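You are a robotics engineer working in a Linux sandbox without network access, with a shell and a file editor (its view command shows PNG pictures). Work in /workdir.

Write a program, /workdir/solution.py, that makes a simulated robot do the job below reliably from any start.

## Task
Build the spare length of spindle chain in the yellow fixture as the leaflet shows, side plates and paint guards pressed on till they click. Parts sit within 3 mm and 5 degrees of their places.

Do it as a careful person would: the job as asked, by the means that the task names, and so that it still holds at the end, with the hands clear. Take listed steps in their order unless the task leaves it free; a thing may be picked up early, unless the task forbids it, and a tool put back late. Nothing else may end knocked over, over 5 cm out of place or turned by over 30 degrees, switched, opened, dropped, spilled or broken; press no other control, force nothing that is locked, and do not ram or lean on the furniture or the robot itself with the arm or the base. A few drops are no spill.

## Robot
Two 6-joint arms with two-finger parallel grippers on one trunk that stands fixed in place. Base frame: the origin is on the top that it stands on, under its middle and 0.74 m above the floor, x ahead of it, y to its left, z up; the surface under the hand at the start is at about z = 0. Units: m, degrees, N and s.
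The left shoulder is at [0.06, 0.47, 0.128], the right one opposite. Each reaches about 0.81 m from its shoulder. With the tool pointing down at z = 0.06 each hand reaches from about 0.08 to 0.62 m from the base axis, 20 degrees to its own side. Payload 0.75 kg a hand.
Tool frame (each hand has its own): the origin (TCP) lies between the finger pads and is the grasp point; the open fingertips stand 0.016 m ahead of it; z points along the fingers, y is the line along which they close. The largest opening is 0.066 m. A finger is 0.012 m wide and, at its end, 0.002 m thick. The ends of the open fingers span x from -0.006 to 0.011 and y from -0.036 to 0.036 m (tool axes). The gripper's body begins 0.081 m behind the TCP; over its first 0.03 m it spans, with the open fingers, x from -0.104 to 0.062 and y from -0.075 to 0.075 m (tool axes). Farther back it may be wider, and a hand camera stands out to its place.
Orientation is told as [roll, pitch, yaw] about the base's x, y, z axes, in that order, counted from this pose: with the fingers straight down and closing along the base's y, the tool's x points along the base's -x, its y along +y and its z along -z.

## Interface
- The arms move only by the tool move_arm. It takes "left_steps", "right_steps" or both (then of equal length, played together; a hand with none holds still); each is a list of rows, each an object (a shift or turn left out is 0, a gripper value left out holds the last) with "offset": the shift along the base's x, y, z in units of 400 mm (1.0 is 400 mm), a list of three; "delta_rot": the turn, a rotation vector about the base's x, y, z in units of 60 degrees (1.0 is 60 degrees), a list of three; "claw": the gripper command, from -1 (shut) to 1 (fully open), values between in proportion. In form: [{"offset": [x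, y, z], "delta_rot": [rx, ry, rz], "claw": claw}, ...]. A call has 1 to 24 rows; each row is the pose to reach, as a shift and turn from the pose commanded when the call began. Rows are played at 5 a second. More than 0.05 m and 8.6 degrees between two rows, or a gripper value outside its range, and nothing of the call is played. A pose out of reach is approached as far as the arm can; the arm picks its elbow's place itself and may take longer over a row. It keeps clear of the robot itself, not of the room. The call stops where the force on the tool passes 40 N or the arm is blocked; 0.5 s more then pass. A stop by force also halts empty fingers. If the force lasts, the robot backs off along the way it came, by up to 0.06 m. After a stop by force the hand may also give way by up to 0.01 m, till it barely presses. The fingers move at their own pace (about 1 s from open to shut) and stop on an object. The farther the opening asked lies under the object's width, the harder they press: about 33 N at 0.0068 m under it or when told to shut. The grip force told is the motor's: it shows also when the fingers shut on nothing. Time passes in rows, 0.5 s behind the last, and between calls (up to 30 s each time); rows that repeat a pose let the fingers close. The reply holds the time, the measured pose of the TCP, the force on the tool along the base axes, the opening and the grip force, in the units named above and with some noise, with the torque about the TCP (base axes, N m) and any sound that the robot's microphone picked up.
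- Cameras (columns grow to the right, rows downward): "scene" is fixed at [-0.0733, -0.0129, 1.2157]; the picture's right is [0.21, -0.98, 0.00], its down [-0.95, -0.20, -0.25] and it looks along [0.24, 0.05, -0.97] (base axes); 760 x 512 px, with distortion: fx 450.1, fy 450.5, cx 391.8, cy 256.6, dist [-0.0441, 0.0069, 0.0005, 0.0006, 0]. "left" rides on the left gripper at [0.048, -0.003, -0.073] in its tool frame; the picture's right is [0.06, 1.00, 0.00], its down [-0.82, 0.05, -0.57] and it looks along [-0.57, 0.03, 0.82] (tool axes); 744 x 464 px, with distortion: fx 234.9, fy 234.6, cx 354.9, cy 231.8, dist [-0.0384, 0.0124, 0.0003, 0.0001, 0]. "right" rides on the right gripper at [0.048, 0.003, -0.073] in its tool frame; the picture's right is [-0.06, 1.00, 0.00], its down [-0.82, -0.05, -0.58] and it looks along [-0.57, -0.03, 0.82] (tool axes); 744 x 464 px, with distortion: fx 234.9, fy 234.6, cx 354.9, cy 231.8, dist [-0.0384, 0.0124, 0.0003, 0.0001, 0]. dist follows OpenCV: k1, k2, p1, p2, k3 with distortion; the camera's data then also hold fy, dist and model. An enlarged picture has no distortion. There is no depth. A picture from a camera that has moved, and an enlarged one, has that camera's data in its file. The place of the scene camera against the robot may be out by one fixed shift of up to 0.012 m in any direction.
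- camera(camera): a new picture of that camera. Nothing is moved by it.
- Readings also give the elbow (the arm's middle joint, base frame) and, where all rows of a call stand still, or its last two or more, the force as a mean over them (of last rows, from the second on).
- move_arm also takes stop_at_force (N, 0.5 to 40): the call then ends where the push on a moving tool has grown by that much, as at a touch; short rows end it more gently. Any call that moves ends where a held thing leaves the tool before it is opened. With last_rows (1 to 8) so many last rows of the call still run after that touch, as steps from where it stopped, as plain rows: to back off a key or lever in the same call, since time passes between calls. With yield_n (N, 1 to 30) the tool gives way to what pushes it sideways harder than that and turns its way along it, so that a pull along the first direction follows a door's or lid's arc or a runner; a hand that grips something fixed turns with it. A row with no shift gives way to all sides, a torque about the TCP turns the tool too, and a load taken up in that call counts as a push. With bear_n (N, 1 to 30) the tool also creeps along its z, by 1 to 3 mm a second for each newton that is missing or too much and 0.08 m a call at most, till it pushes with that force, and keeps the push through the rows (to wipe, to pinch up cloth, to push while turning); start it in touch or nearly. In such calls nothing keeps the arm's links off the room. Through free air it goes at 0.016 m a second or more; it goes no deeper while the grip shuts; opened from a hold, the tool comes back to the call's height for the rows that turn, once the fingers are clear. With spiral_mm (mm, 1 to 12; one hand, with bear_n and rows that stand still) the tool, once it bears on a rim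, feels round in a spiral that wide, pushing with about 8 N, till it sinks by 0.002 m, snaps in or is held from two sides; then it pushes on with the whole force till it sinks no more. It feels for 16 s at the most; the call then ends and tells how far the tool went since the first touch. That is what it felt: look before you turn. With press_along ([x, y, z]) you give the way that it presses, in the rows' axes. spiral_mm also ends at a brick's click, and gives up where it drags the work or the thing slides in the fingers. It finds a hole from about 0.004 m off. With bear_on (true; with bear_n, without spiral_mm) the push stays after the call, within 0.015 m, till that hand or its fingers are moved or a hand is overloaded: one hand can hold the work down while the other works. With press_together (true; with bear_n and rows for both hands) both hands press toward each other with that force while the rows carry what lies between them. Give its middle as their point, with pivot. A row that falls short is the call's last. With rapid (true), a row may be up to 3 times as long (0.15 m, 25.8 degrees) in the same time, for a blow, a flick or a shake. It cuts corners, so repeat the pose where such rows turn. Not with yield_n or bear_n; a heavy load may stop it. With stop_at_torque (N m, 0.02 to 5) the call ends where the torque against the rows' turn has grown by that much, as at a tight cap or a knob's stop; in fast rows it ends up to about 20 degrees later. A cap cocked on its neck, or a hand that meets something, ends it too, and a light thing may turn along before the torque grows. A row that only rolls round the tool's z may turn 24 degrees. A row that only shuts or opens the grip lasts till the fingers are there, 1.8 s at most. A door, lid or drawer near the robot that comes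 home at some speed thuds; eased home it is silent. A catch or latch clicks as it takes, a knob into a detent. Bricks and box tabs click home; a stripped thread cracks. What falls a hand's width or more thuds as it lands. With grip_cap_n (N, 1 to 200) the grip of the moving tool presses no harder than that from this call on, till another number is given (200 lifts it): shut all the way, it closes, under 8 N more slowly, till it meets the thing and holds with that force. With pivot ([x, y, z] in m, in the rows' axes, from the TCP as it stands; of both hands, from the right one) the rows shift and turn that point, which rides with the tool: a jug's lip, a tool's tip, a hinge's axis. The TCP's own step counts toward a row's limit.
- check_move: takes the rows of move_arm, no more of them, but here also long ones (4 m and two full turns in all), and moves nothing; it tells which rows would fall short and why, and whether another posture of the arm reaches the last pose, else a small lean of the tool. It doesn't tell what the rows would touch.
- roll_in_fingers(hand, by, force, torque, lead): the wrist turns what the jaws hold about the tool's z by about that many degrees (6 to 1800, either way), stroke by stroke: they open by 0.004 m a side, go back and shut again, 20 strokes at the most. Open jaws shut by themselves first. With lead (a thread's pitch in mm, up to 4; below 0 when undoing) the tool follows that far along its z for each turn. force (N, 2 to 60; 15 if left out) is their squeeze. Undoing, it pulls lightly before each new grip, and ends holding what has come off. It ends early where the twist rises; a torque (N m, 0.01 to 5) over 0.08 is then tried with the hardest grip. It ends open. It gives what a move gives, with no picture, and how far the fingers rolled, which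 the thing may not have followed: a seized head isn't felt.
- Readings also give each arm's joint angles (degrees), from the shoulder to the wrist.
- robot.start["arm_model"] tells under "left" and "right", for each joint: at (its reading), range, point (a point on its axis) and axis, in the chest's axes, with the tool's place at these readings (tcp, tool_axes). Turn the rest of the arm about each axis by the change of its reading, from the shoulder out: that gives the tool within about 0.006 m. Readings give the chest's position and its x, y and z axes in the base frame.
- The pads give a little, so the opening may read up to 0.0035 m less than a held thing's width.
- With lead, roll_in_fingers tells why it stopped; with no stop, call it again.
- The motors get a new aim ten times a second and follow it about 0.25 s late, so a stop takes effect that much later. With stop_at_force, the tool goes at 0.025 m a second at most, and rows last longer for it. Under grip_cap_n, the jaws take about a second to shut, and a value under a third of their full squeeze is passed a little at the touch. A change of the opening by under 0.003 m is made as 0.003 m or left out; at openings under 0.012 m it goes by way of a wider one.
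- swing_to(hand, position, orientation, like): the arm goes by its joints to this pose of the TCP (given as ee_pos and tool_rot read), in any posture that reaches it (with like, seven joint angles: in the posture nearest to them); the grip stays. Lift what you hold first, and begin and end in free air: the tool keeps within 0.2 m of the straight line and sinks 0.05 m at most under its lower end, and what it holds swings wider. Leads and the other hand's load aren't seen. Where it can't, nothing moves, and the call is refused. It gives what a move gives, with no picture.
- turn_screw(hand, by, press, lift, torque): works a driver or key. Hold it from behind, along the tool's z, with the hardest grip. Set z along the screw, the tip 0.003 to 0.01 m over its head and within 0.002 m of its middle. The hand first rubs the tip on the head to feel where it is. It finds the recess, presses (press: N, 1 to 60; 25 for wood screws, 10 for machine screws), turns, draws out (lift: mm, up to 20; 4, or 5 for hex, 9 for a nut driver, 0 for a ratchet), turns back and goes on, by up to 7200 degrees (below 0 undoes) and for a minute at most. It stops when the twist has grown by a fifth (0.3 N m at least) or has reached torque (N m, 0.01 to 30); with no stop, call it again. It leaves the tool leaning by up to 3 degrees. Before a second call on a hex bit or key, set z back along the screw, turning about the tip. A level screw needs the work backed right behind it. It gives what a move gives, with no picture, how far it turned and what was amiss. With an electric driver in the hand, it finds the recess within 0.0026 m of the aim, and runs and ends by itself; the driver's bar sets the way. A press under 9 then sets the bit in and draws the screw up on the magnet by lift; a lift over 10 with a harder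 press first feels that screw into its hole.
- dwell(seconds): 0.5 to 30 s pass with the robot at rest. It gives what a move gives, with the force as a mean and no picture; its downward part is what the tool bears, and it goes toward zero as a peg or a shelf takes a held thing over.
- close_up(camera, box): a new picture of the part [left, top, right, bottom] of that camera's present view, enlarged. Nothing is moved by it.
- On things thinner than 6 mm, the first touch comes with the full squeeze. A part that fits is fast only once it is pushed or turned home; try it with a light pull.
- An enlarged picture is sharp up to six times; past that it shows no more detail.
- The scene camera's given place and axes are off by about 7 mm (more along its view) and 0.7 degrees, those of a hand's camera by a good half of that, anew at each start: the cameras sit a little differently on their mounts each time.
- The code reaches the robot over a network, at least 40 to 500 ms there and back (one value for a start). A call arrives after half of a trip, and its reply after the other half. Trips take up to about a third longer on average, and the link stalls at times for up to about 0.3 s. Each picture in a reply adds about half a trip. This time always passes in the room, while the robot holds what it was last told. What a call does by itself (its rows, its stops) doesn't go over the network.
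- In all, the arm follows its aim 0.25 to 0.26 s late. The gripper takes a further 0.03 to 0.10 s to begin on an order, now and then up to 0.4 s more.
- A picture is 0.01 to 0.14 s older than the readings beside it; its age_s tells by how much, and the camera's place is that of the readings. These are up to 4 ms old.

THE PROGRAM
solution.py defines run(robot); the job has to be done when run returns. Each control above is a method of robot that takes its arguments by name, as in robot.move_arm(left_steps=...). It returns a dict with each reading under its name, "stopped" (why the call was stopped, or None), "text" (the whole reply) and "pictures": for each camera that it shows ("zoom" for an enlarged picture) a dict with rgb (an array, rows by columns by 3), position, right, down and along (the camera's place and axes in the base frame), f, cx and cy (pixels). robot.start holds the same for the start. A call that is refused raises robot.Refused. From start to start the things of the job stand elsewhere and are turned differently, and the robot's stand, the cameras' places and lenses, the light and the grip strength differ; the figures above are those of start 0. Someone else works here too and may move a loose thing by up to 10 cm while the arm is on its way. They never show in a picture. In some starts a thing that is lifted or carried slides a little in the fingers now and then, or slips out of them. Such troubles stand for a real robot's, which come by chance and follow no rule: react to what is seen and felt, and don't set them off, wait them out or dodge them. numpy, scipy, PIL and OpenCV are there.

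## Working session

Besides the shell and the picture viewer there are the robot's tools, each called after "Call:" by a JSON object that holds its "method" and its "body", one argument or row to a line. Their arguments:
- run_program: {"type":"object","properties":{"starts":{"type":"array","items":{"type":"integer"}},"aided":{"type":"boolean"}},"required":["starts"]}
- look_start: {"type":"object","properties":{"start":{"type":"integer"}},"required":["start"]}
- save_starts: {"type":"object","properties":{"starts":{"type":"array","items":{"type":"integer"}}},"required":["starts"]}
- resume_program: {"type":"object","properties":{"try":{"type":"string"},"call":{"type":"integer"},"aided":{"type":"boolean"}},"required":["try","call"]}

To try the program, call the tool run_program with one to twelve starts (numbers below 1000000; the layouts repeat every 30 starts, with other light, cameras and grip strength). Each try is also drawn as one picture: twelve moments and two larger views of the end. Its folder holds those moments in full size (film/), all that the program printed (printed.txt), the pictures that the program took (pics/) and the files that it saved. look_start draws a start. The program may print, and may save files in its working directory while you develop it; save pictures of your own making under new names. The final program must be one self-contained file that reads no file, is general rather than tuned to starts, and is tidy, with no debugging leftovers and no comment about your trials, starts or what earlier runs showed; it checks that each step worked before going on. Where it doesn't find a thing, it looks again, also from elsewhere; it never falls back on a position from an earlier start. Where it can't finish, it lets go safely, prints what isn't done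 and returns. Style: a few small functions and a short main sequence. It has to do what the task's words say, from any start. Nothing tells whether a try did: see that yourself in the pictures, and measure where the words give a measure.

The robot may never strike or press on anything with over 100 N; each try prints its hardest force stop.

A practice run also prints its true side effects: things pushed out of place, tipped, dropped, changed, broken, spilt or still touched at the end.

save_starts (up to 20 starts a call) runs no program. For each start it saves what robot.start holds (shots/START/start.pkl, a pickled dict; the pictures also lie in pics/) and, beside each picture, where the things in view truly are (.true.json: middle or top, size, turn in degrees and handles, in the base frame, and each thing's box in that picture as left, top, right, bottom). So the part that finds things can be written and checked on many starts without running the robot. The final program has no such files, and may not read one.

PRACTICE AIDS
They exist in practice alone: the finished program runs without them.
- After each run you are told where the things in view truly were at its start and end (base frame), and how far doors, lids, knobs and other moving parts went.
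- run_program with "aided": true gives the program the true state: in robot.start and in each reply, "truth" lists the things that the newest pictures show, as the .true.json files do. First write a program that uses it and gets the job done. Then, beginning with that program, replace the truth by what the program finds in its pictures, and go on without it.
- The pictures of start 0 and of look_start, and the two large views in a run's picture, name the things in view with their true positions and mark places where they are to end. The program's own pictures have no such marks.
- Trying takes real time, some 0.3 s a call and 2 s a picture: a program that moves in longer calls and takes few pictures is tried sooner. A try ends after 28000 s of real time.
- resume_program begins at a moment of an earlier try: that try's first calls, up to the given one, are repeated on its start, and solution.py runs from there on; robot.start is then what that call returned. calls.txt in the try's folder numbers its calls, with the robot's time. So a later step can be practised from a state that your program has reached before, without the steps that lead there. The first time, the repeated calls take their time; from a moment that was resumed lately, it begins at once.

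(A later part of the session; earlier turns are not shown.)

Call:
{"method": "run_program", "body": {
  "starts": [1,9,14,19,2,6,7,10,13,15,16,18]
}}

```text
start 1: the program ran to its end; ended at 1053 s after 646 calls; force stops 0; side effects: none; picture: runs/018_start1/film.png
truly, at the start (base frame, m): pin link middle [0.17, 0.048, 0.023], turned 111.0 degrees; pin link middle [0.318, 0.362, 0.023], turned -31.0 degrees; pin link middle [0.234, 0.355, 0.023], turned -151.0 degrees; roller link middle [0.346, 0.277, 0.009], turned -34.0 degrees; roller link middle [0.142, 0.147, 0.009], turned -113.0 degrees; roller link middle [0.335, 0.434, 0.009], turned 89.0 degrees; roller link middle [0.38, 0.372, 0.009], turned 62.0 degrees; black spindle middle [0.388, 0.148, 0.077], turned 88.0 degrees; silver spindle middle [0.381, -0.052, 0.089], turned 88.0 degrees; black spindle middle [0.386, 0.098, 0.077], turned 88.0 degrees; black spindle middle [0.384, 0.048, 0.077], turned 88.0 degrees; silver spindle middle [0.379, -0.102, 0.089], turned 88.0 degrees; black spindle middle [0.382, -0.002, 0.077], turned 88.0 degrees; side plate middle [0.181, -0.129, 0.022], turned -82.0 degrees; side plate middle [0.227, -0.122, 0.022], turned -82.0 degrees; side plate middle [0.272, -0.115, 0.022], turned -82.0 degrees
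truly, at the end (base frame, m): pin link middle [0.258, 0.09, 0.035], turned 91.0 degrees; pin link middle [0.258, 0.16, 0.035], turned 89.0 degrees; pin link middle [0.258, 0.02, 0.035], turned 89.0 degrees; roller link middle [0.257, 0.125, 0.024], turned -90.0 degrees; roller link middle [0.258, 0.195, 0.024], turned -90.0 degrees; roller link middle [0.258, -0.015, 0.024], turned 90.0 degrees; roller link middle [0.258, 0.055, 0.024], turned -89.0 degrees; black spindle middle [0.258, 0.178, 0.103], turned 44.0 degrees; silver spindle middle [0.257, 0.142, 0.115], turned -8.0 degrees; black spindle middle [0.258, 0.073, 0.103], turned 91.0 degrees; black spindle middle [0.257, 0.108, 0.103], turned 114.0 degrees; silver spindle middle [0.259, 0.038, 0.115], turned 74.0 degrees; black spindle middle [0.258, 0.002, 0.103], turned 85.0 degrees; side plate middle [0.258, 0.09, 0.035], turned 91.0 degrees; side plate middle [0.258, 0.02, 0.035], turned -91.0 degrees; side plate middle [0.258, 0.16, 0.035], turned 89.0 degrees
The chain is built.

start 9: the program ran to its end; ended at 1097 s after 646 calls; force stops 0; side effects: none; picture: runs/018_start9/film.png
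truly, at the start (base frame, m): pin link middle [0.07, 0.294, 0.023], turned 114.0 degrees; pin link middle [0.354, 0.259, 0.023], turned 10.0 degrees; pin link middle [0.121, 0.197, 0.023], turned 138.0 degrees; roller link middle [0.33, 0.315, 0.009], turned -30.0 degrees; roller link middle [0.363, 0.167, 0.009], turned -105.0 degrees; roller link middle [0.198, 0.387, 0.009], turned -46.0 degrees; roller link middle [0.347, 0.087, 0.009], turned 26.0 degrees; black spindle middle [0.436, 0.135, 0.077], turned 92.0 degrees; silver spindle middle [0.444, -0.064, 0.089], turned 92.0 degrees; black spindle middle [0.438, 0.086, 0.077], turned 92.0 degrees; black spindle middle [0.44, 0.036, 0.077], turned 92.0 degrees; silver spindle middle [0.446, -0.114, 0.089], turned 92.0 degrees; black spindle middle [0.442, -0.014, 0.077], turned 92.0 degrees; side plate middle [0.247, -0.14, 0.022], turned -105.0 degrees; side plate middle [0.292, -0.152, 0.022], turned -105.0 degrees; side plate middle [0.336, -0.163, 0.022], turned -105.0 degrees
truly, at the end (base frame, m): pin link middle [0.258, 0.02, 0.035], turned 91.0 degrees; pin link middle [0.258, 0.09, 0.035], turned 91.0 degrees; pin link middle [0.258, 0.16, 0.035], turned -91.0 degrees; roller link middle [0.258, 0.055, 0.024], turned -91.0 degrees; roller link middle [0.258, 0.195, 0.024], turned 90.0 degrees; roller link middle [0.258, -0.015, 0.024], turned 90.0 degrees; roller link middle [0.258, 0.125, 0.024], turned 91.0 degrees; black spindle middle [0.259, 0.178, 0.103], turned 26.0 degrees; silver spindle middle [0.258, 0.143, 0.115], turned -91.0 degrees; black spindle middle [0.259, 0.072, 0.103], turned 107.0 degrees; black spindle middle [0.258, 0.107, 0.103], turned 136.0 degrees; silver spindle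 middle [0.258, 0.038, 0.115], turned 149.0 degrees; black spindle middle [0.258, 0.003, 0.103], turned 96.0 degrees; side plate middle [0.258, 0.16, 0.035], turned 89.0 degrees; side plate middle [0.258, 0.09, 0.035], turned 91.0 degrees; side plate middle [0.258, 0.02, 0.035], turned -90.0 degrees
Trying again: a silver spindle does not sit in its place
The chain is built.

start 14: the program ran to its end; ended at 1031 s after 644 calls; force stops 0; side effects: none; picture: runs/018_start14/film.png
truly, at the start (base frame, m): pin link middle [0.399, 0.132, 0.023], turned -37.0 degrees; pin link middle [0.053, 0.133, 0.023], turned 132.0 degrees; pin link middle [0.389, 0.273, 0.023], turned -170.0 degrees; roller link middle [0.127, 0.262, 0.009], turned -4.0 degrees; roller link middle [0.194, -0.139, 0.009], turned -67.0 degrees; roller link middle [0.38, 0.015, 0.009], turned 84.0 degrees; roller link middle [0.171, 0.113, 0.009], turned -90.0 degrees; black spindle middle [0.433, 0.063, 0.077], turned 92.0 degrees; silver spindle middle [0.438, -0.137, 0.089], turned 92.0 degrees; black spindle middle [0.434, 0.013, 0.077], turned 92.0 degrees; black spindle middle [0.435, -0.037, 0.077], turned 92.0 degrees; silver spindle middle [0.44, -0.187, 0.089], turned 92.0 degrees; black spindle middle [0.437, -0.087, 0.077], turned 92.0 degrees; side plate middle [0.218, -0.276, 0.022], turned -69.0 degrees; side plate middle [0.261, -0.26, 0.022], turned -69.0 degrees; side plate middle [0.304, -0.244, 0.022], turned -69.0 degrees
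truly, at the end (base frame, m): pin link middle [0.258, -0.08, 0.035], turned 91.0 degrees; pin link middle [0.258, -0.01, 0.035], turned -89.0 degrees; pin link middle [0.258, 0.061, 0.035], turned -90.0 degrees; roller link middle [0.258, 0.026, 0.024], turned 90.0 degrees; roller link middle [0.258, -0.115, 0.024], turned -90.0 degrees; roller link middle [0.258, -0.044, 0.024], turned 89.0 degrees; roller link middle [0.258, 0.096, 0.024], turned -89.0 degrees; black spindle middle [0.259, 0.078, 0.103], turned 28.0 degrees; silver spindle middle [0.258, 0.043, 0.115], turned 150.0 degrees; black spindle middle [0.258, -0.027, 0.103], turned 38.0 degrees; black spindle middle [0.258, 0.008, 0.103], turned 56.0 degrees; silver spindle middle [0.258, -0.062, 0.115], turned 137.0 degrees; black spindle middle [0.258, -0.097, 0.103], turned 159.0 degrees; side plate middle [0.258, 0.061, 0.035], turned 90.0 degrees; side plate middle [0.258, -0.01, 0.035], turned -89.0 degrees; side plate middle [0.258, -0.08, 0.035], turned -89.0 degrees
Trying again: the left arm stopped: stopped in row 5 (left hand): the held thing left the tool; the commanded pose is now the measured one
The chain is built.

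start 19: the program ran to its end; ended at 1027 s after 620 calls; force stops 0; side effects: none; picture: runs/018_start19/film.png
truly, at the start (base frame, m): pin link middle [0.351, 0.068, 0.023], turned 171.0 degrees; pin link middle [0.31, 0.19, 0.023], turned -155.0 degrees; pin link middle [0.169, -0.05, 0.023], turned -89.0 degrees; roller link middle [0.226, 0.211, 0.009], turned -156.0 degrees; roller link middle [0.374, 0.197, 0.009], turned -100.0 degrees; roller link middle [0.28, 0.321, 0.009], turned -86.0 degrees; roller link middle [0.332, -0.061, 0.009], turned 73.0 degrees; black spindle middle [0.425, -0.039, 0.077], turned 87.0 degrees; silver spindle middle [0.414, -0.239, 0.089], turned 87.0 degrees; black spindle middle [0.422, -0.089, 0.077], turned 87.0 degrees; black spindle middle [0.419, -0.139, 0.077], turned 87.0 degrees; silver spindle middle [0.411, -0.289, 0.089], turned 87.0 degrees; black spindle middle [0.416, -0.189, 0.077], turned 87.0 degrees; side plate middle [0.17, -0.202, 0.022], turned -102.0 degrees; side plate middle [0.215, -0.211, 0.022], turned -102.0 degrees; side plate middle [0.26, -0.221, 0.022], turned -102.0 degrees
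truly, at the end (base frame, m): pin link middle [0.258, -0.009, 0.035], turned 91.0 degrees; pin link middle [0.258, 0.06, 0.035], turned -90.0 degrees; pin link middle [0.258, -0.08, 0.035], turned -89.0 degrees; roller link middle [0.258, 0.025, 0.024], turned 89.0 degrees; roller link middle [0.258, 0.096, 0.024], turned -89.0 degrees; roller link middle [0.258, -0.045, 0.024], turned 89.0 degrees; roller link middle [0.258, -0.115, 0.024], turned 89.0 degrees; black spindle middle [0.259, 0.078, 0.103], turned 20.0 degrees; silver spindle middle [0.259, 0.043, 0.115], turned 46.0 degrees; black spindle middle [0.259, -0.027, 0.103], turned 12.0 degrees; black spindle middle [0.258, 0.008, 0.103], turned 116.0 degrees; silver spindle middle [0.259, -0.062, 0.115], turned 46.0 degrees; black spindle middle [0.259, -0.097, 0.103], turned 177.0 degrees; side plate middle [0.258, -0.08, 0.035], turned -89.0 degrees; side plate middle [0.258, -0.009, 0.035], turned -90.0 degrees; side plate middle [0.258, 0.06, 0.035], turned 90.0 degrees
The chain is built.

start 2: the program ran to its end; ended at 1397 s after 818 calls; force stops 0; side effects: none; picture: runs/018_start2/film.png
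truly, at the start (base frame, m): pin link middle [0.337, 0.09, 0.023], turned 30.0 degrees; pin link middle [0.289, 0.205, 0.023], turned -126.0 degrees; pin link middle [0.125, 0.056, 0.023], turned -54.0 degrees; roller link middle [0.399, 0.117, 0.009], turned 95.0 degrees; roller link middle [0.141, -0.015, 0.009], turned -147.0 degrees; roller link middle [0.268, 0.331, 0.009], turned 130.0 degrees; roller link middle [0.089, 0.231, 0.009], turned -146.0 degrees; black spindle middle [0.436, -0.016, 0.077], turned 80.0 degrees; silver spindle middle [0.403, -0.213, 0.089], turned 80.0 degrees; black spindle middle [0.428, -0.065, 0.077], turned 80.0 degrees; black spindle middle [0.42, -0.114, 0.077], turned 80.0 degrees; silver spindle middle [0.395, -0.262, 0.089], turned 80.0 degrees; black spindle middle [0.411, -0.163, 0.077], turned 80.0 degrees; side plate middle [0.182, -0.222, 0.022], turned -97.0 degrees; side plate middle [0.228, -0.228, 0.022], turned -97.0 degrees; side plate middle [0.273, -0.233, 0.022], turned -97.0 degrees
truly, at the end (base frame, m): pin link middle [0.258, -0.08, 0.035], turned 90.0 degrees; pin link middle [0.258, -0.01, 0.035], turned 90.0 degrees; pin link middle [0.259, 0.06, 0.035], turned -90.0 degrees; roller link middle [0.258, 0.096, 0.024], turned 90.0 degrees; roller link middle [0.258, -0.115, 0.024], turned -91.0 degrees; roller link middle [0.258, 0.025, 0.024], turned 90.0 degrees; roller link middle [0.258, -0.045, 0.024], turned 89.0 degrees; black spindle middle [0.259, 0.077, 0.103], turned 31.0 degrees; silver spindle middle [0.259, 0.042, 0.115], turned 40.0 degrees; black spindle middle [0.258, -0.028, 0.103], turned 13.0 degrees; black spindle middle [0.258, 0.007, 0.103], turned 70.0 degrees; silver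 spindle middle [0.259, -0.062, 0.115], turned 44.0 degrees; black spindle middle [0.259, -0.097, 0.103], turned 106.0 degrees; side plate middle [0.259, 0.06, 0.035], turned 90.0 degrees; side plate middle [0.258, -0.01, 0.035], turned -90.0 degrees; side plate middle [0.258, -0.08, 0.035], turned -90.0 degrees
Trying again: a pin link does not go in
The chain is built.

start 6: the program ran to its end; ended at 1410 s after 696 calls; force stops 0; side effects: none; picture: runs/018_start6/film.png
truly, at the start (base frame, m): pin link middle [0.2, 0.157, 0.023], turned -50.0 degrees; pin link middle [0.369, 0.059, 0.023], turned -161.0 degrees; pin link middle [0.136, 0.215, 0.023], turned -108.0 degrees; roller link middle [0.331, 0.153, 0.009], turned 44.0 degrees; roller link middle [0.33, 0.291, 0.009], turned 57.0 degrees; roller link middle [0.33, 0.43, 0.009], turned 152.0 degrees; roller link middle [0.197, 0.367, 0.009], turned 11.0 degrees; black spindle middle [0.446, 0.11, 0.077], turned 89.0 degrees; silver spindle middle [0.444, -0.09, 0.089], turned 89.0 degrees; black spindle middle [0.445, 0.06, 0.077], turned 89.0 degrees; black spindle middle [0.445, 0.01, 0.077], turned 89.0 degrees; silver spindle middle [0.443, -0.14, 0.089], turned 89.0 degrees; black spindle middle [0.444, -0.04, 0.077], turned 89.0 degrees; side plate middle [0.285, -0.154, 0.022], turned -88.0 degrees; side plate middle [0.331, -0.152, 0.022], turned -88.0 degrees; side plate middle [0.377, -0.15, 0.022], turned -88.0 degrees
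truly, at the end (base frame, m): pin link middle [0.258, 0.09, 0.035], turned 90.0 degrees; pin link middle [0.258, 0.02, 0.035], turned -90.0 degrees; pin link middle [0.258, 0.16, 0.035], turned -91.0 degrees; roller link middle [0.258, 0.125, 0.024], turned 91.0 degrees; roller link middle [0.258, 0.055, 0.024], turned 90.0 degrees; roller link middle [0.258, 0.195, 0.024], turned 90.0 degrees; roller link middle [0.258, -0.015, 0.024], turned 89.0 degrees; black spindle middle [0.259, 0.178, 0.103], turned 0.0 degrees; silver spindle middle [0.258, 0.142, 0.115], turned -18.0 degrees; black spindle middle [0.258, 0.072, 0.103], turned 120.0 degrees; black spindle middle [0.258, 0.107, 0.103], turned 135.0 degrees; silver spindle middle [0.259, 0.038, 0.115], turned 160.0 degrees; black spindle middle [0.259, 0.003, 0.103], turned 90.0 degrees; side plate middle [0.258, 0.02, 0.035], turned -90.0 degrees; side plate middle [0.258, 0.09, 0.035], turned -90.0 degrees; side plate middle [0.258, 0.16, 0.035], turned -90.0 degrees
Trying again: the left arm stopped: stopped in row 6 (left hand): the held thing left the tool; the commanded pose is now the measured one
Trying again: the left arm stopped: stopped in row 6 (left hand): the held thing left the tool; the commanded pose is now the measured one
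The chain is built.

start 7: the program ran to its end; ended at 1093 s after 607 calls; force stops 0; side effects: none; picture: runs/018_start7/film.png
truly, at the start (base frame, m): pin link middle [0.093, 0.023, 0.023], turned -150.0 degrees; pin link middle [0.319, 0.041, 0.023], turned 73.0 degrees; pin link middle [0.132, 0.093, 0.023], turned -167.0 degrees; roller link middle [0.414, 0.133, 0.009], turned -105.0 degrees; roller link middle [0.452, -0.162, 0.009], turned -160.0 degrees; roller link middle [0.433, 0.22, 0.009], turned -96.0 degrees; roller link middle [0.427, 0.06, 0.009], turned -28.0 degrees; black spindle middle [0.379, -0.029, 0.077], turned 91.0 degrees; silver spindle middle [0.382, -0.229, 0.089], turned 91.0 degrees; black spindle middle [0.38, -0.079, 0.077], turned 91.0 degrees; black spindle middle [0.381, -0.129, 0.077], turned 91.0 degrees; silver spindle middle [0.383, -0.279, 0.089], turned 91.0 degrees; black spindle middle [0.382, -0.179, 0.077], turned 91.0 degrees; side plate middle [0.219, -0.215, 0.022], turned -121.0 degrees; side plate middle [0.258, -0.238, 0.022], turned -121.0 degrees; side plate middle [0.298, -0.262, 0.022], turned -121.0 degrees
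truly, at the end (base frame, m): pin link middle [0.258, -0.08, 0.035], turned 90.0 degrees; pin link middle [0.258, -0.01, 0.035], turned 89.0 degrees; pin link middle [0.258, 0.06, 0.035], turned -90.0 degrees; roller link middle [0.258, 0.025, 0.024], turned -89.0 degrees; roller link middle [0.258, -0.115, 0.024], turned -89.0 degrees; roller link middle [0.258, 0.095, 0.024], turned -90.0 degrees; roller link middle [0.258, -0.045, 0.024], turned -90.0 degrees; black spindle middle [0.258, 0.077, 0.103], turned 37.0 degrees; silver spindle middle [0.259, 0.042, 0.115], turned 40.0 degrees; black spindle middle [0.258, -0.027, 0.103], turned 0.0 degrees; black spindle middle [0.258, 0.008, 0.103], turned 60.0 degrees; silver spindle middle [0.257, -0.062, 0.115], turned 38.0 degrees; black spindle middle [0.258, -0.097, 0.103], turned -158.0 degrees; side plate middle [0.258, -0.01, 0.035], turned -90.0 degrees; side plate middle [0.258, -0.08, 0.035], turned -90.0 degrees; side plate middle [0.258, 0.06, 0.035], turned -90.0 degrees
Trying again: a paint guard is not where it was
The chain is built.

start 10: the program ran to its end; ended at 1011 s after 596 calls; force stops 0; side effects: none; picture: runs/018_start10/film.png
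truly, at the start (base frame, m): pin link middle [0.157, -0.107, 0.023], turned 10.0 degrees; pin link middle [0.325, 0.192, 0.023], turned -128.0 degrees; pin link middle [0.014, 0.127, 0.023], turned 131.0 degrees; roller link middle [0.117, 0.118, 0.009], turned 26.0 degrees; roller link middle [0.391, 0.154, 0.009], turned -138.0 degrees; roller link middle [0.092, 0.053, 0.009], turned -20.0 degrees; roller link middle [0.338, -0.085, 0.009], turned 147.0 degrees; black spindle middle [0.415, 0.016, 0.077], turned 93.0 degrees; silver spindle middle [0.426, -0.183, 0.089], turned 93.0 degrees; black spindle middle [0.417, -0.033, 0.077], turned 93.0 degrees; black spindle middle [0.42, -0.083, 0.077], turned 93.0 degrees; silver spindle middle [0.429, -0.233, 0.089], turned 93.0 degrees; black spindle middle [0.423, -0.133, 0.077], turned 93.0 degrees; side plate middle [0.255, -0.255, 0.022], turned -94.0 degrees; side plate middle [0.301, -0.258, 0.022], turned -94.0 degrees; side plate middle [0.346, -0.262, 0.022], turned -94.0 degrees
truly, at the end (base frame, m): pin link middle [0.258, -0.08, 0.035], turned -90.0 degrees; pin link middle [0.258, 0.06, 0.035], turned -90.0 degrees; roller link middle [0.258, 0.096, 0.024], turned 92.0 degrees; roller link middle [0.258, -0.045, 0.024], turned 90.0 degrees; roller link middle [0.258, 0.026, 0.024], turned -91.0 degrees; roller link middle [0.258, -0.115, 0.024], turned 89.0 degrees; black spindle middle [0.258, 0.078, 0.103], turned 23.0 degrees; silver spindle middle [0.258, -0.062, 0.115], turned 147.0 degrees; black spindle middle [0.258, -0.027, 0.103], turned 35.0 degrees; black spindle middle [0.258, 0.008, 0.103], turned 91.0 degrees; silver spindle middle [0.259, 0.043, 0.115], turned 176.0 degrees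; black spindle middle [0.258, -0.097, 0.103], turned 175.0 degrees; side plate middle [0.258, -0.01, 0.035], turned -89.0 degrees; side plate middle [0.258, -0.08, 0.035], turned -91.0 degrees; side plate middle [0.258, 0.06, 0.035], turned -90.0 degrees; paint guard middle [0.258, 0.008, 0.175], turned 176.0 degrees
The chain is built.

start 13: the program ran to its end; ended at 1031 s after 624 calls; force stops 0; side effects: none; picture: runs/018_start13/film.png
truly, at the start (base frame, m): pin link middle [0.161, -0.08, 0.023], turned -98.0 degrees; pin link middle [0.173, 0.307, 0.023], turned 118.0 degrees; pin link middle [0.389, 0.101, 0.023], turned -171.0 degrees; roller link middle [0.432, 0.053, 0.009], turned 33.0 degrees; roller link middle [0.357, -0.014, 0.009], turned 113.0 degrees; roller link middle [0.165, 0.168, 0.009], turned -148.0 degrees; roller link middle [0.324, 0.187, 0.009], turned -167.0 degrees; black spindle middle [0.436, -0.023, 0.077], turned 90.0 degrees; silver spindle middle [0.434, -0.223, 0.089], turned 90.0 degrees; black spindle middle [0.435, -0.073, 0.077], turned 90.0 degrees; black spindle middle [0.435, -0.123, 0.077], turned 90.0 degrees; silver spindle middle [0.434, -0.273, 0.089], turned 90.0 degrees; black spindle middle [0.434, -0.173, 0.077], turned 90.0 degrees; side plate middle [0.249, -0.247, 0.022], turned -93.0 degrees; side plate middle [0.295, -0.249, 0.022], turned -93.0 degrees; side plate middle [0.341, -0.252, 0.022], turned -93.0 degrees
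truly, at the end (base frame, m): pin link middle [0.258, -0.08, 0.035], turned -91.0 degrees; pin link middle [0.258, -0.01, 0.035], turned -90.0 degrees; pin link middle [0.258, 0.06, 0.035], turned 91.0 degrees; roller link middle [0.258, -0.115, 0.024], turned 90.0 degrees; roller link middle [0.259, -0.045, 0.024], turned 90.0 degrees; roller link middle [0.258, 0.025, 0.024], turned -91.0 degrees; roller link middle [0.258, 0.095, 0.024], turned 90.0 degrees; black spindle middle [0.258, 0.077, 0.103], turned 28.0 degrees; silver spindle middle [0.258, 0.042, 0.115], turned 59.0 degrees; black spindle middle [0.258, -0.027, 0.103], turned 30.0 degrees; black spindle middle [0.258, 0.008, 0.103], turned 109.0 degrees; silver spindle middle [0.259, -0.062, 0.115], turned 44.0 degrees; black spindle middle [0.258, -0.097, 0.103], turned 134.0 degrees; side plate middle [0.258, 0.06, 0.035], turned 91.0 degrees; side plate middle [0.258, -0.08, 0.035], turned -91.0 degrees; side plate middle [0.258, -0.01, 0.035], turned -90.0 degrees
The chain is built.

start 15: the program ran to its end; ended at 1111 s after 586 calls; force stops 12, the hardest at 43 N; side effects: none; picture: runs/018_start15/film.png
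truly, at the start (base frame, m): pin link middle [0.434, 0.369, 0.023], turned 110.0 degrees; pin link middle [0.353, 0.06, 0.023], turned 89.0 degrees; pin link middle [0.157, 0.016, 0.023], turned 108.0 degrees; roller link middle [0.239, 0.224, 0.009], turned -170.0 degrees; roller link middle [0.151, 0.113, 0.009], turned -58.0 degrees; roller link middle [0.341, 0.207, 0.009], turned 61.0 degrees; roller link middle [0.426, 0.076, 0.009], turned 163.0 degrees; black spindle middle [0.442, 0.007, 0.077], turned 92.0 degrees; silver spindle middle [0.448, -0.193, 0.089], turned 92.0 degrees; black spindle middle [0.444, -0.043, 0.077], turned 92.0 degrees; black spindle middle [0.445, -0.093, 0.077], turned 92.0 degrees; silver spindle middle [0.449, -0.242, 0.089], turned 92.0 degrees; black spindle middle [0.447, -0.143, 0.077], turned 92.0 degrees; side plate middle [0.167, -0.232, 0.022], turned -104.0 degrees; side plate middle [0.211, -0.243, 0.022], turned -104.0 degrees; side plate middle [0.256, -0.254, 0.022], turned -104.0 degrees
truly, at the end (base frame, m): pin link middle [0.216, -0.001, 0.032], turned 166.0 degrees; pin link middle [0.258, -0.081, 0.035], turned -89.0 degrees; pin link middle [0.258, 0.06, 0.035], turned 90.0 degrees; roller link middle [0.258, -0.115, 0.024], turned -91.0 degrees; roller link middle [0.258, 0.096, 0.024], turned -90.0 degrees; roller link middle [0.258, 0.025, 0.024], turned 90.0 degrees; roller link middle [0.258, -0.046, 0.024], turned 90.0 degrees; black spindle middle [0.442, 0.007, 0.077], turned 92.0 degrees; silver spindle middle [0.448, -0.193, 0.089], turned 92.0 degrees; black spindle middle [0.444, -0.043, 0.077], turned 92.0 degrees; black spindle middle [0.445, -0.093, 0.077], turned 92.0 degrees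; silver spindle middle [0.449, -0.242, 0.089], turned 92.0 degrees; black spindle middle [0.447, -0.143, 0.077], turned 92.0 degrees; side plate middle [0.168, -0.232, 0.022], turned -104.0 degrees; side plate middle [0.258, -0.008, 0.035], turned -90.0 degrees; side plate middle [0.258, -0.081, 0.035], turned -90.0 degrees
Trying again: a pin link does not sit in its place
Trying again: a side plate has not clicked
Trying again: a side plate has not clicked
Trying again: a side plate has not clicked
Trying again: a side plate has not clicked
Trying again: a side plate has not clicked
Trying again: a side plate has not clicked
Trying again: a side plate has not clicked
Trying again: a side plate has not clicked
Trying again: a side plate has not clicked
Trying again: a side plate has not clicked
Trying again: a side plate has not clicked
Trying again: a side plate has not clicked
Not done: 2 x side plate, 2 x silver spindle, 4 x black spindle, 4 x paint guard

start 16: the program ran to its end; ended at 1190 s after 669 calls; force stops 0; side effects: none; picture: runs/018_start16/film.png
truly, at the start (base frame, m): pin link middle [0.3, 0.168, 0.023], turned 166.0 degrees; pin link middle [0.133, -0.056, 0.023], turned 167.0 degrees; roller link middle [0.127, 0.014, 0.009], turned 157.0 degrees; roller link middle [0.212, 0.155, 0.009], turned 64.0 degrees; roller link middle [0.35, 0.098, 0.009], turned -132.0 degrees; roller link middle [0.266, 0.209, 0.009], turned 179.0 degrees; black spindle middle [0.387, -0.024, 0.077], turned 97.0 degrees; silver spindle middle [0.411, -0.222, 0.089], turned 97.0 degrees; black spindle middle [0.393, -0.073, 0.077], turned 97.0 degrees; black spindle middle [0.399, -0.123, 0.077], turned 97.0 degrees; silver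 spindle middle [0.417, -0.272, 0.089], turned 97.0 degrees; black spindle middle [0.405, -0.173, 0.077], turned 97.0 degrees; side plate middle [0.217, -0.266, 0.022], turned -75.0 degrees; side plate middle [0.262, -0.254, 0.022], turned -75.0 degrees; side plate middle [0.306, -0.242, 0.022], turned -75.0 degrees; paint guard middle [0.028, 0.193, 0.01], turned 72.0 degrees
truly, at the end (base frame, m): pin link middle [0.258, 0.06, 0.035], turned -90.0 degrees; pin link middle [0.258, -0.08, 0.035], turned 91.0 degrees; pin link middle [0.258, -0.01, 0.035], turned 90.0 degrees; roller link middle [0.258, 0.096, 0.024], turned 90.0 degrees; roller link middle [0.258, -0.115, 0.024], turned -91.0 degrees; roller link middle [0.258, 0.026, 0.024], turned 91.0 degrees; roller link middle [0.258, -0.045, 0.024], turned -91.0 degrees; black spindle middle [0.257, 0.078, 0.103], turned 48.0 degrees; silver spindle middle [0.258, 0.043, 0.115], turned 166.0 degrees; black spindle middle [0.258, -0.028, 0.103], turned 11.0 degrees; black spindle middle [0.259, 0.007, 0.103], turned 121.0 degrees; silver spindle middle [0.258, -0.062, 0.115], turned 84.0 degrees; black spindle middle [0.259, -0.098, 0.103], turned -165.0 degrees; side plate middle [0.258, 0.06, 0.035], turned 90.0 degrees; side plate middle [0.258, -0.01, 0.035], turned -91.0 degrees; side plate middle [0.258, -0.08, 0.035], turned -90.0 degrees
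Trying again: a roller link is not where it was
The chain is built.

start 18: the program ran to its end; ended at 1096 s after 623 calls; force stops 0; side effects: none; picture: runs/018_start18/film.png
truly, at the start (base frame, m): pin link middle [0.248, 0.25, 0.023], turned -134.0 degrees; pin link middle [0.164, -0.033, 0.023], turned 22.0 degrees; pin link middle [0.194, 0.296, 0.023], turned 96.0 degrees; roller link middle [0.441, 0.362, 0.009], turned 158.0 degrees; roller link middle [0.164, 0.056, 0.009], turned -133.0 degrees; roller link middle [0.308, 0.218, 0.009], turned -118.0 degrees; roller link middle [0.166, 0.182, 0.009], turned 155.0 degrees; black spindle middle [0.447, -0.013, 0.077], turned 87.0 degrees; silver spindle middle [0.437, -0.213, 0.089], turned 87.0 degrees; black spindle middle [0.444, -0.063, 0.077], turned 87.0 degrees; black spindle middle [0.442, -0.113, 0.077], turned 87.0 degrees; silver spindle middle [0.435, -0.263, 0.089], turned 87.0 degrees; black spindle middle [0.44, -0.163, 0.077], turned 87.0 degrees; side plate middle [0.18, -0.277, 0.022], turned -89.0 degrees; side plate middle [0.226, -0.276, 0.022], turned -89.0 degrees; side plate middle [0.272, -0.275, 0.022], turned -89.0 degrees
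truly, at the end (base frame, m): pin link middle [0.258, 0.06, 0.035], turned -90.0 degrees; pin link middle [0.258, -0.08, 0.035], turned -90.0 degrees; pin link middle [0.258, -0.01, 0.035], turned -90.0 degrees; roller link middle [0.258, -0.044, 0.024], turned 90.0 degrees; roller link middle [0.258, 0.095, 0.024], turned -90.0 degrees; roller link middle [0.258, 0.025, 0.024], turned -89.0 degrees; roller link middle [0.258, -0.115, 0.024], turned -91.0 degrees; black spindle middle [0.257, 0.077, 0.103], turned 25.0 degrees; silver spindle middle [0.258, 0.043, 0.115], turned 57.0 degrees; black spindle middle [0.259, -0.027, 0.103], turned 25.0 degrees; black spindle middle [0.259, 0.007, 0.103], turned 91.0 degrees; silver spindle middle [0.259, -0.062, 0.115], turned 42.0 degrees; black spindle middle [0.258, -0.097, 0.103], turned 135.0 degrees; side plate middle [0.258, 0.06, 0.035], turned 90.0 degrees; side plate middle [0.258, -0.01, 0.035], turned -89.0 degrees; side plate middle [0.258, -0.08, 0.035], turned -90.0 degrees
Trying again: a paint guard is not where it was
The chain is built.
```

```bash
cd /workdir; ls runs/018_start15 | head -20; ls runs/018_start15/film; head -150 runs/018_start15/notes.txt | cut -c1-220 | grep -v "settle" | head -120
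```

```text
calls.txt
cell0.pkl
cell128.pkl
cell155.pkl
cell182.pkl
cell203.pkl
cell226.pkl
cell247.pkl
cell27.pkl
cell277.pkl
cell299.pkl
cell314.pkl
cell336.pkl
cell355.pkl
cell376.pkl
cell397.pkl
cell417.pkl
cell439.pkl
cell462.pkl
cell481.pkl
00_0s.png
01_42s.png
02_81s.png
03_128s.png
04_170s.png
05_273s.png
06_349s.png
07_486s.png
08_602s.png
09_826s.png
10_966s.png
11_1111s.png
27 51s stock [('fix', 246, -11, 18, 0.0), ('rac', 433, -120, 5, 0.63), ('tra', 199, -245, 13, 0.59), ('lea', 567, 193, 131, 0.61), ('bla', 435, -142, 75, 0.91), ('bla', 429, 7, 79, 0.87), ('bla', 433, -92, 76, 0.86), ('s
27 51s TAKE pin link left 0 0.75 [145.9 15.3 23.2] [246.4 58.6 12.0]
30 73s spot pin link 0.60 step=[3.1 1.9 1.5 -0.8 0.6 0.7]
33 77s spot pin link 0.59 step=[0.2 0.1 -0.6 0.1 0.1 -0.0]
35 81s gripped 40.80 miss=[0.2 0.6 0.3 0.0 -0.2 -0.1] F=[0.9 0.1 6.9]
36 83s lifted 40.80
38 85s locate 0.82 step=[-3.4 2.0 -0.6]
38 85s   moved [-1.7 0.1 -0.7]
39 85s   in fingers 0.61 [0.2 0.4 -0.2 0.1 -0.1 0.1] 40.80
39 85s   seat 0.79
39 85s measure seat=[0.9 1.0 -0.0 -0.5 0.2 0.1] off=[-1.4 -4.2 44.8 0.8 -0.6 -0.1]
41 89s   in fingers 0.50 [0.4 -0.7 0.5 -0.1 -0.0 -0.2] 40.80
41 89s   seat 0.77
41 89s measure seat=[0.1 0.2 -0.4 -0.4 -0.2 -0.0] off=[0.7 -0.3 12.1 0.6 -0.1 0.2]
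43 94s entered off=[1.5 0.4 2.8 0.1 -0.0 0.1] F=[-1.4 1.1 8.6]
44 104s SPIRAL off=[-0.2 0.4 0.1 0.5 0.8 -0.1] F=[0.1 0.1 -0.2]
45 104s   in fingers 0.42 [-0.3 0.1 -0.3 -0.2 -0.2 0.1] 40.80
45 104s   seat 0.74
45 104s measure seat=[-0.1 0.3 0.1 -0.2 0.0 0.0] off=[-0.3 0.4 0.2 0.9 1.0 -0.2]
49 109s   seat 0.68
49 109s PLACED pin link 0.55 off=[-0.2 0.2 1.0 0.0 -0.1 -0.1]
49 109s TAKE pin link left 0 0.95 [420.9 367.3 23.1] [247.1 -11.9 12.0]
51 113s spot pin link 0.57 step=[2.9 4.1 0.1 -0.4 0.4 3.3]
54 117s spot pin link 0.58 step=[0.2 0.2 -0.3 -0.0 0.1 0.1]
56 121s gripped 40.80 miss=[0.6 -0.3 0.0 -0.1 -0.1 0.1] F=[0.5 0.2 4.8]
57 123s lifted 40.80
60 130s locate 0.65 step=[-0.5 -1.3 -0.1]
60 130s   moved [-0.3 0.8 -0.0]
61 130s   in fingers 0.70 [0.2 -2.2 0.4 -0.1 -0.1 5.1] 40.50
61 130s   seat 0.54
61 130s measure seat=[0.7 1.3 -0.4 1.1 0.8 0.0] off=[1.7 -1.9 45.4 -1.0 -0.7 -5.0]
63 134s   in fingers 0.47 [-0.4 -0.4 0.0 -0.0 -0.7 -0.6] 40.50
63 134s   seat 0.65
63 134s measure seat=[0.6 0.6 -1.8 0.4 -0.2 0.1] off=[-0.8 0.3 13.9 0.2 0.2 0.3]
70 153s entered off=[0.0 0.2 4.9 -0.3 -0.4 0.1] F=[-1.2 0.5 10.6]
71 161s SPIRAL off=[-1.0 -0.6 2.1 -0.3 0.5 0.2] F=[0.2 -1.4 3.2]
72 161s   in fingers 0.55 [0.3 0.3 -0.6 0.4 0.4 0.7] 40.50
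72 161s   seat 0.65
72 161s measure seat=[0.9 0.0 0.0 -0.2 -0.3 -0.0] off=[-2.0 -1.1 2.7 -0.4 0.3 -0.4]
72 161s RETRY
75 165s   in fingers 0.55 [0.1 -0.3 -0.8 0.1 0.3 -0.3] 40.50
75 165s   seat 0.64
75 165s measure seat=[-0.5 -0.3 0.3 -0.1 -0.3 -0.1] off=[-0.6 -0.9 17.7 -0.6 0.2 0.2]
77 167s   in fingers 0.49 [-0.1 -0.0 1.0 -0.1 -0.4 -0.4] 40.50
77 167s   seat 0.65
77 167s measure seat=[-0.1 0.2 -0.3 0.2 0.1 0.0] off=[0.1 0.9 10.7 -0.0 0.1 0.6]
81 178s entered off=[-0.5 -0.2 2.4 -0.2 0.4 -0.1] F=[-0.1 1.6 10.6]
82 195s SPIRAL off=[-0.2 -0.2 2.5 -0.5 1.0 -0.1] F=[4.6 -9.1 3.6]
83 195s   in fingers 0.52 [-0.2 0.2 -0.4 -0.4 0.5 1.1] 40.50
83 195s   seat 0.65
83 195s measure seat=[0.3 0.3 -0.0 -0.1 -0.1 0.0] off=[-0.9 -0.6 3.0 -1.0 1.5 -1.2]
83 195s RETRY
86 198s   in fingers 0.57 [0.0 0.0 -0.1 0.1 0.4 -0.4] 40.50
86 198s   seat 0.65
86 198s measure seat=[-0.4 -0.3 0.3 -0.0 -0.2 -0.0] off=[-0.4 -0.1 17.4 -1.3 1.6 -0.8]
88 200s   in fingers 0.45 [-0.2 -0.1 0.1 -0.1 -0.4 0.3] 40.50
88 200s   seat 0.64
88 200s measure seat=[0.2 0.1 -0.3 0.2 0.2 -0.0] off=[-0.2 1.3 13.1 0.4 0.1 -0.3]
97 224s entered off=[-0.8 -0.5 2.7 -0.0 0.1 -0.3] F=[-1.2 2.3 7.5]
98 241s SPIRAL off=[-0.6 -0.2 2.6 -0.2 1.3 -0.6] F=[1.0 -2.9 -0.1]
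99 241s   in fingers 0.55 [-0.2 -0.0 -0.4 -0.1 0.7 0.9] 40.50
99 241s   seat 0.64
99 241s measure seat=[0.5 0.3 -0.1 -0.2 -0.1 0.0] off=[-1.1 -0.7 3.1 -0.7 1.4 -1.4]
99 241s RETRY
102 245s   in fingers 0.59 [0.1 0.1 -0.1 -0.0 1.0 -0.2] 40.50
102 245s   seat 0.64
102 245s measure seat=[-0.5 -0.4 0.2 0.0 -0.1 -0.1] off=[-0.6 -0.3 17.8 -1.5 1.3 -1.2]
104 247s   in fingers 0.47 [-0.5 0.2 0.5 -0.0 -0.7 -0.4] 40.50
104 247s   seat 0.64
104 247s measure seat=[0.1 0.3 -0.5 0.1 -0.0 -0.0] off=[-0.4 1.6 11.5 0.5 0.1 0.1]
110 263s entered off=[-0.5 -0.5 4.9 -0.1 0.3 -0.1] F=[-2.4 0.3 11.2]
111 274s SPIRAL off=[-1.5 -0.4 1.9 -0.2 1.3 -0.0] F=[-0.3 1.5 -0.9]
112 274s   in fingers 0.56 [0.4 -0.1 -1.3 0.3 0.2 1.2] 40.30
112 274s   seat 0.65
112 274s measure seat=[0.3 -0.1 -0.0 0.0 0.2 0.0] off=[-1.5 -1.0 3.2 -0.5 0.8 -1.2]
112 274s RETRY
115 277s   in fingers 0.56 [-0.2 -0.1 0.2 -0.0 0.2 -0.0] 40.30
115 277s   seat 0.64
115 277s measure seat=[-0.4 -0.2 0.1 0.1 0.1 -0.0] off=[-0.6 -0.5 17.7 -0.8 0.4 -1.3]
117 279s   in fingers 0.55 [0.0 0.6 0.0 -0.1 0.2 -0.5] 40.30
117 279s   seat 0.64
117 279s measure seat=[-0.3 0.2 0.0 0.1 -0.0 0.0] off=[-2.1 0.1 15.2 -0.6 0.3 0.2]
122 292s entered off=[-2.8 -2.9 5.2 -0.6 1.0 0.2] F=[1.8 0.3 8.4]
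123 309s SPIRAL off=[1.9 5.8 1.9 -0.1 0.1 -0.0] F=[0.5 -0.3 2.2]
124 309s   in fingers 0.15 [-1.4 0.0 0.2 0.4 -1.1 -0.6] 5.50
124 309s   in fingers 0.29 [1.3 0.0 1.3 -0.4 -15.8 0.6] 5.50
124 309s   seat 0.58
124 309s measure seat=[-0.3 -0.7 1.7 0.2 0.6 0.1] off=[1.4 12.1 -0.5 15.4 1.6 -0.6]
128 314s   seat 0.63
128 314s PLACED pin link 0.17 off=[-0.4 -3.1 -0.5 0.3 1.6 0.7]
128 314s TROUBLE a pin link does not sit in its place 
131 323s TAKE pin link left 2 1.19 [340.8 60.3 23.5] [246.6 -10.9 12.0]
134 331s spot pin link 0.59 step=[-0.7 0.2 -1.0 0.4 0.1 0.2]
137 335s spot pin link 0.55 step=[0.4 0.3 -0.3 -0.0 0.0 0.1]
139 339s gripped 40.80 miss=[-0.2 0.4 -0.8 -0.0 0.2 0.0] F=[-0.1 -1.3 5.1]
140 341s lifted 40.80
142 343s locate 0.75 step=[0.3 -1.2 0.0]
142 343s   moved [0.3 0.1 0.1]
143 343s   in fingers 0.58 [0.4 -2.2 0.2 -0.1 -0.1 -0.1] 40.80
143 343s   seat 0.72
143 343s measure seat=[0.4 0.6 0.1 0.6 0.1 -0.0] off=[1.7 -1.5 43.4 -0.6 -0.3 -0.1]
143 343s OTHER SEAT [2.0 2.8]
145 345s locate 0.74 step=[-0.2 -0.4 0.1]
145 345s   moved [0.2 -0.2 0.1]
146 345s   in fingers 0.58 [-1.5 0.4 -0.4 -0.0 -0.1 0.1] 40.80
146 345s   seat 0.70
146 345s measure seat=[0.2 0.4 0.1 0.5 0.2 -0.0] off=[-0.8 1.5 44.6 -0.3 -0.5 0.2]
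148 349s   in fingers 0.53 [1.2 -0.5 0.1 0.2 -0.1 -0.3] 40.80
148 349s   seat 0.69
148 349s measure seat=[-0.2 0.2 -0.3 0.3 0.0 0.0] off=[1.2 -0.7 12.2 -0.1 -0.2 0.6]
151 357s entered off=[-0.3 0.1 0.3 0.1 -0.3 -0.1] F=[-1.8 0.2 4.1]
152 357s   in fingers 0.57 [-0.0 -0.1 0.0 -0.0 -0.0 0.1] 40.80
152 357s   seat 0.68
152 357s measure seat=[-0.1 -0.1 -0.4 -0.0 -0.0 -0.0] off=[-0.1 0.2 0.7 0.1 -0.2 -0.1]
155 361s   seat 0.69
155 361s PLACED pin link 0.69 off=[-0.3 0.0 0.7 -0.2 -0.1 -0.5]
155 361s TAKE pin link right 0 1.97 [249.8 -10.6 34.5] [246.3 -80.1 12.0]
160 376s spot pin link 0.45 step=[3.3 5.5 2.0 0.7 -1.2 -1.3]
163 380s spot pin link 0.43 step=[0.1 0.0 0.2 0.3 -0.2 0.1]
165 384s gripped 40.80 miss=[0.3 0.7 -0.0 -0.5 -0.5 -0.4] F=[0.3 0.2 6.2]
```

View /workdir/runs/018_start15/film.png

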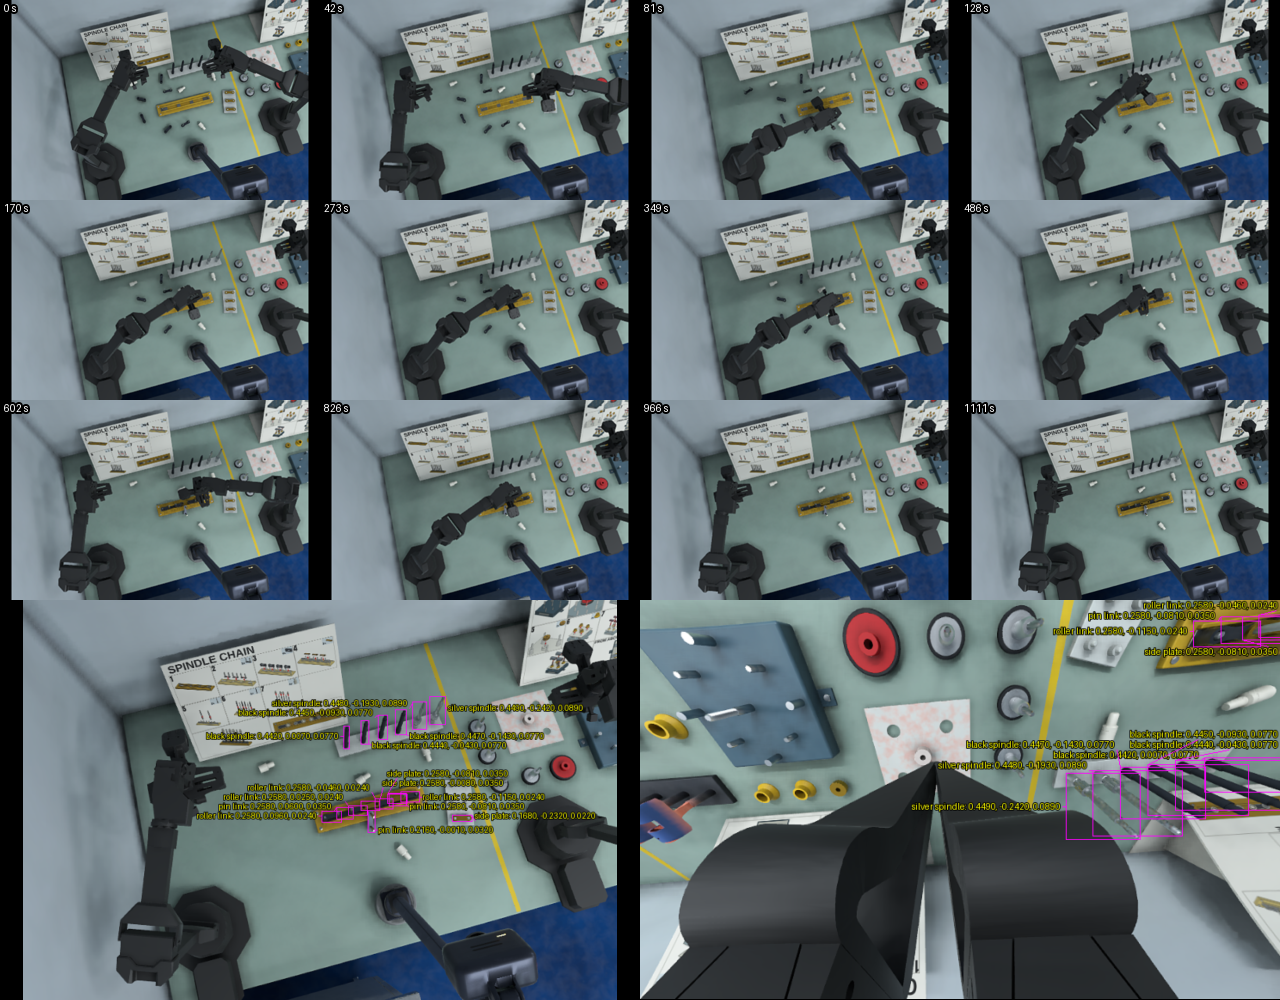

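```bash
cd /workdir && cat dev/t40.py | head -40; python3 dev/t40.py 018; for d in runs/018_*; do echo $d $(grep -c RETRY $d/notes.txt) retries $(grep -c SPIRAL $d/notes.txt) spirals; done
```

```text
import sys; sys.path.insert(0,'/workdir'); sys.path.insert(0,'/workdir/dev')
import solution as M, glob, re, numpy as np
from solution import *
np.set_printoptions(linewidth=200,suppress=True,precision=1)
RUN=sys.argv[1] if len(sys.argv)>1 else '017'
res={}
for d in sorted(glob.glob(f'/workdir/runs/{RUN}_start*'),key=lambda d:int(d.split('start')[1])):
    L=open(d+'/notes.txt').read().split('\n')
    V={v.n:(v,items) for v,items in undump(d+'/views.pkl',many=True)}
    ms=[]
    for l in L:
        w=l.split()
        if 'TAKE' in l: kind=' '.join(w[3:5]); side=w[5]; hold=w[6]; ms=[]
        if ' measure ' in l: ms.append((int(w[0]),np.array(re.search(r'off=\[(.*?)\]',l).group(1).split(),float)))
        if 'PLACED' in l:
            n,off=ms[-1]; v,items=V[n]; T=items[1][1]
            cam=v.camera(); way=unit((T[:3,3]-cam[:3,3])*(1,1,0)); side_=np.cross(Z,way)
            o=T[:3,:3]@off[:3]
            res.setdefault(kind,[]).append((d.split('start')[1],side[0],hold,o@way,o@side_,o[2]))
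for k,r in res.items():
    a=np.array([x[3:] for x in r]); print(k,len(r),'mean',a.mean(0),'sd',a.std(0))
    if k in('paint guard','black spindle','silver spindle'): print('   ',' '.join('%s%s%s:%.1f'%(x[0],x[1],x[2],x[3]) for x in r))
pin link 37 mean [ 0.4 -0.2  0.5] sd [1.9 0.9 0.5]
roller link 48 mean [ 0.5 -0.1 -0.5] sd [0.8 0.5 0.8]
side plate 35 mean [ 0.9 -0.1  0.9] sd [0.8 0.3 0.7]
silver spindle 23 mean [-0.3 -0.1 -0. ] sd [1.1 0.5 1.5]
    1r3:0.4 1l3:-0.1 2r0:-0.3 2r3:-0.8 6r3:0.3 6l8:-2.8 7r0:-0.7 7r3:0.4 9r3:0.5 9l8:-3.7 9l1:-0.6 10r0:0.0 10r3:1.4 13r0:0.2 13r3:1.0 14r0:-0.0 14r3:0.3 16r0:-0.2 16r3:-0.5 18r0:0.4 18r3:-1.5 19r0:0.1 19r3:0.0
black spindle 44 mean [ 0.4 -0.1 -0.4] sd [0.7 0.6 0.5]
    1l0:0.1 1r3:0.0 1l0:0.8 1l3:0.2 2r0:0.5 2r0:-0.6 2l3:0.4 2r3:0.9 6l0:-0.3 6r3:0.8 6l3:0.4 6l3:0.0 7r0:1.5 7l3:-0.1 7r0:-0.0 7r3:-0.3 9l0:0.0 9r3:0.5 9l3:0.4 9l3:-0.4 10r0:-0.1 10l3:-0.5 10r3:1.4 10r3:1.4 13r0:0.7 13r0:-0.9 13l3:-0.2 13r3:1.5 14r0:2.1 14l3:0.2 14r3:0.1 14r3:1.1 16r0:0.3 16l3:0.9 16r0:0.9 16r3:0.9 18r0:0.6 18r0:1.1 18l3:-0.0 18r3:0.8 19r0:0.1 19r0:0.7 19l3:-1.1 19r3:1.1
paint guard 44 mean [ 0.3 -0.   1. ] sd [0.7 0.4 0.8]
    1l0:1.6 1r4:-1.1 1l2:0.8 1l0:0.4 2r0:0.1 2l9:1.0 2r2:0.1 2r0:0.7 6r0:0.3 6l0:-1.4 6l4:0.3 6l0:0.5 7l0:-0.5 7r0:-0.5 7l4:0.6 7l6:0.7 9l0:0.0 9r7:0.7 9l4:0.6 9l0:0.3 10r2:0.2 10l6:-1.2 10r4:0.1 10l0:0.9 13r0:-0.5 13r2:0.4 13r0:0.8 13l0:1.6 14l0:0.4 14r2:-0.2 14r4:1.2 14l0:0.9 16l0:-0.5 16r6:-0.4 16r2:0.2 16l0:1.4 18l0:0.5 18r2:0.6 18r6:-0.1 18l0:-0.2 19l2:0.3 19r2:0.2 19l4:-0.7 19r2:0.7
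runs/018_start1 2 retries 4 spirals
runs/018_start10 0 retries 1 spirals
runs/018_start13 1 retries 2 spirals
runs/018_start14 0 retries 0 spirals
runs/018_start15 5 retries 6 spirals
runs/018_start16 3 retries 0 spirals
runs/018_start18 0 retries 1 spirals
runs/018_start19 0 retries 1 spirals
runs/018_start2 14 retries 11 spirals
runs/018_start6 0 retries 1 spirals
runs/018_start7 1 retries 2 spirals
runs/018_start9 3 retries 1 spirals
```

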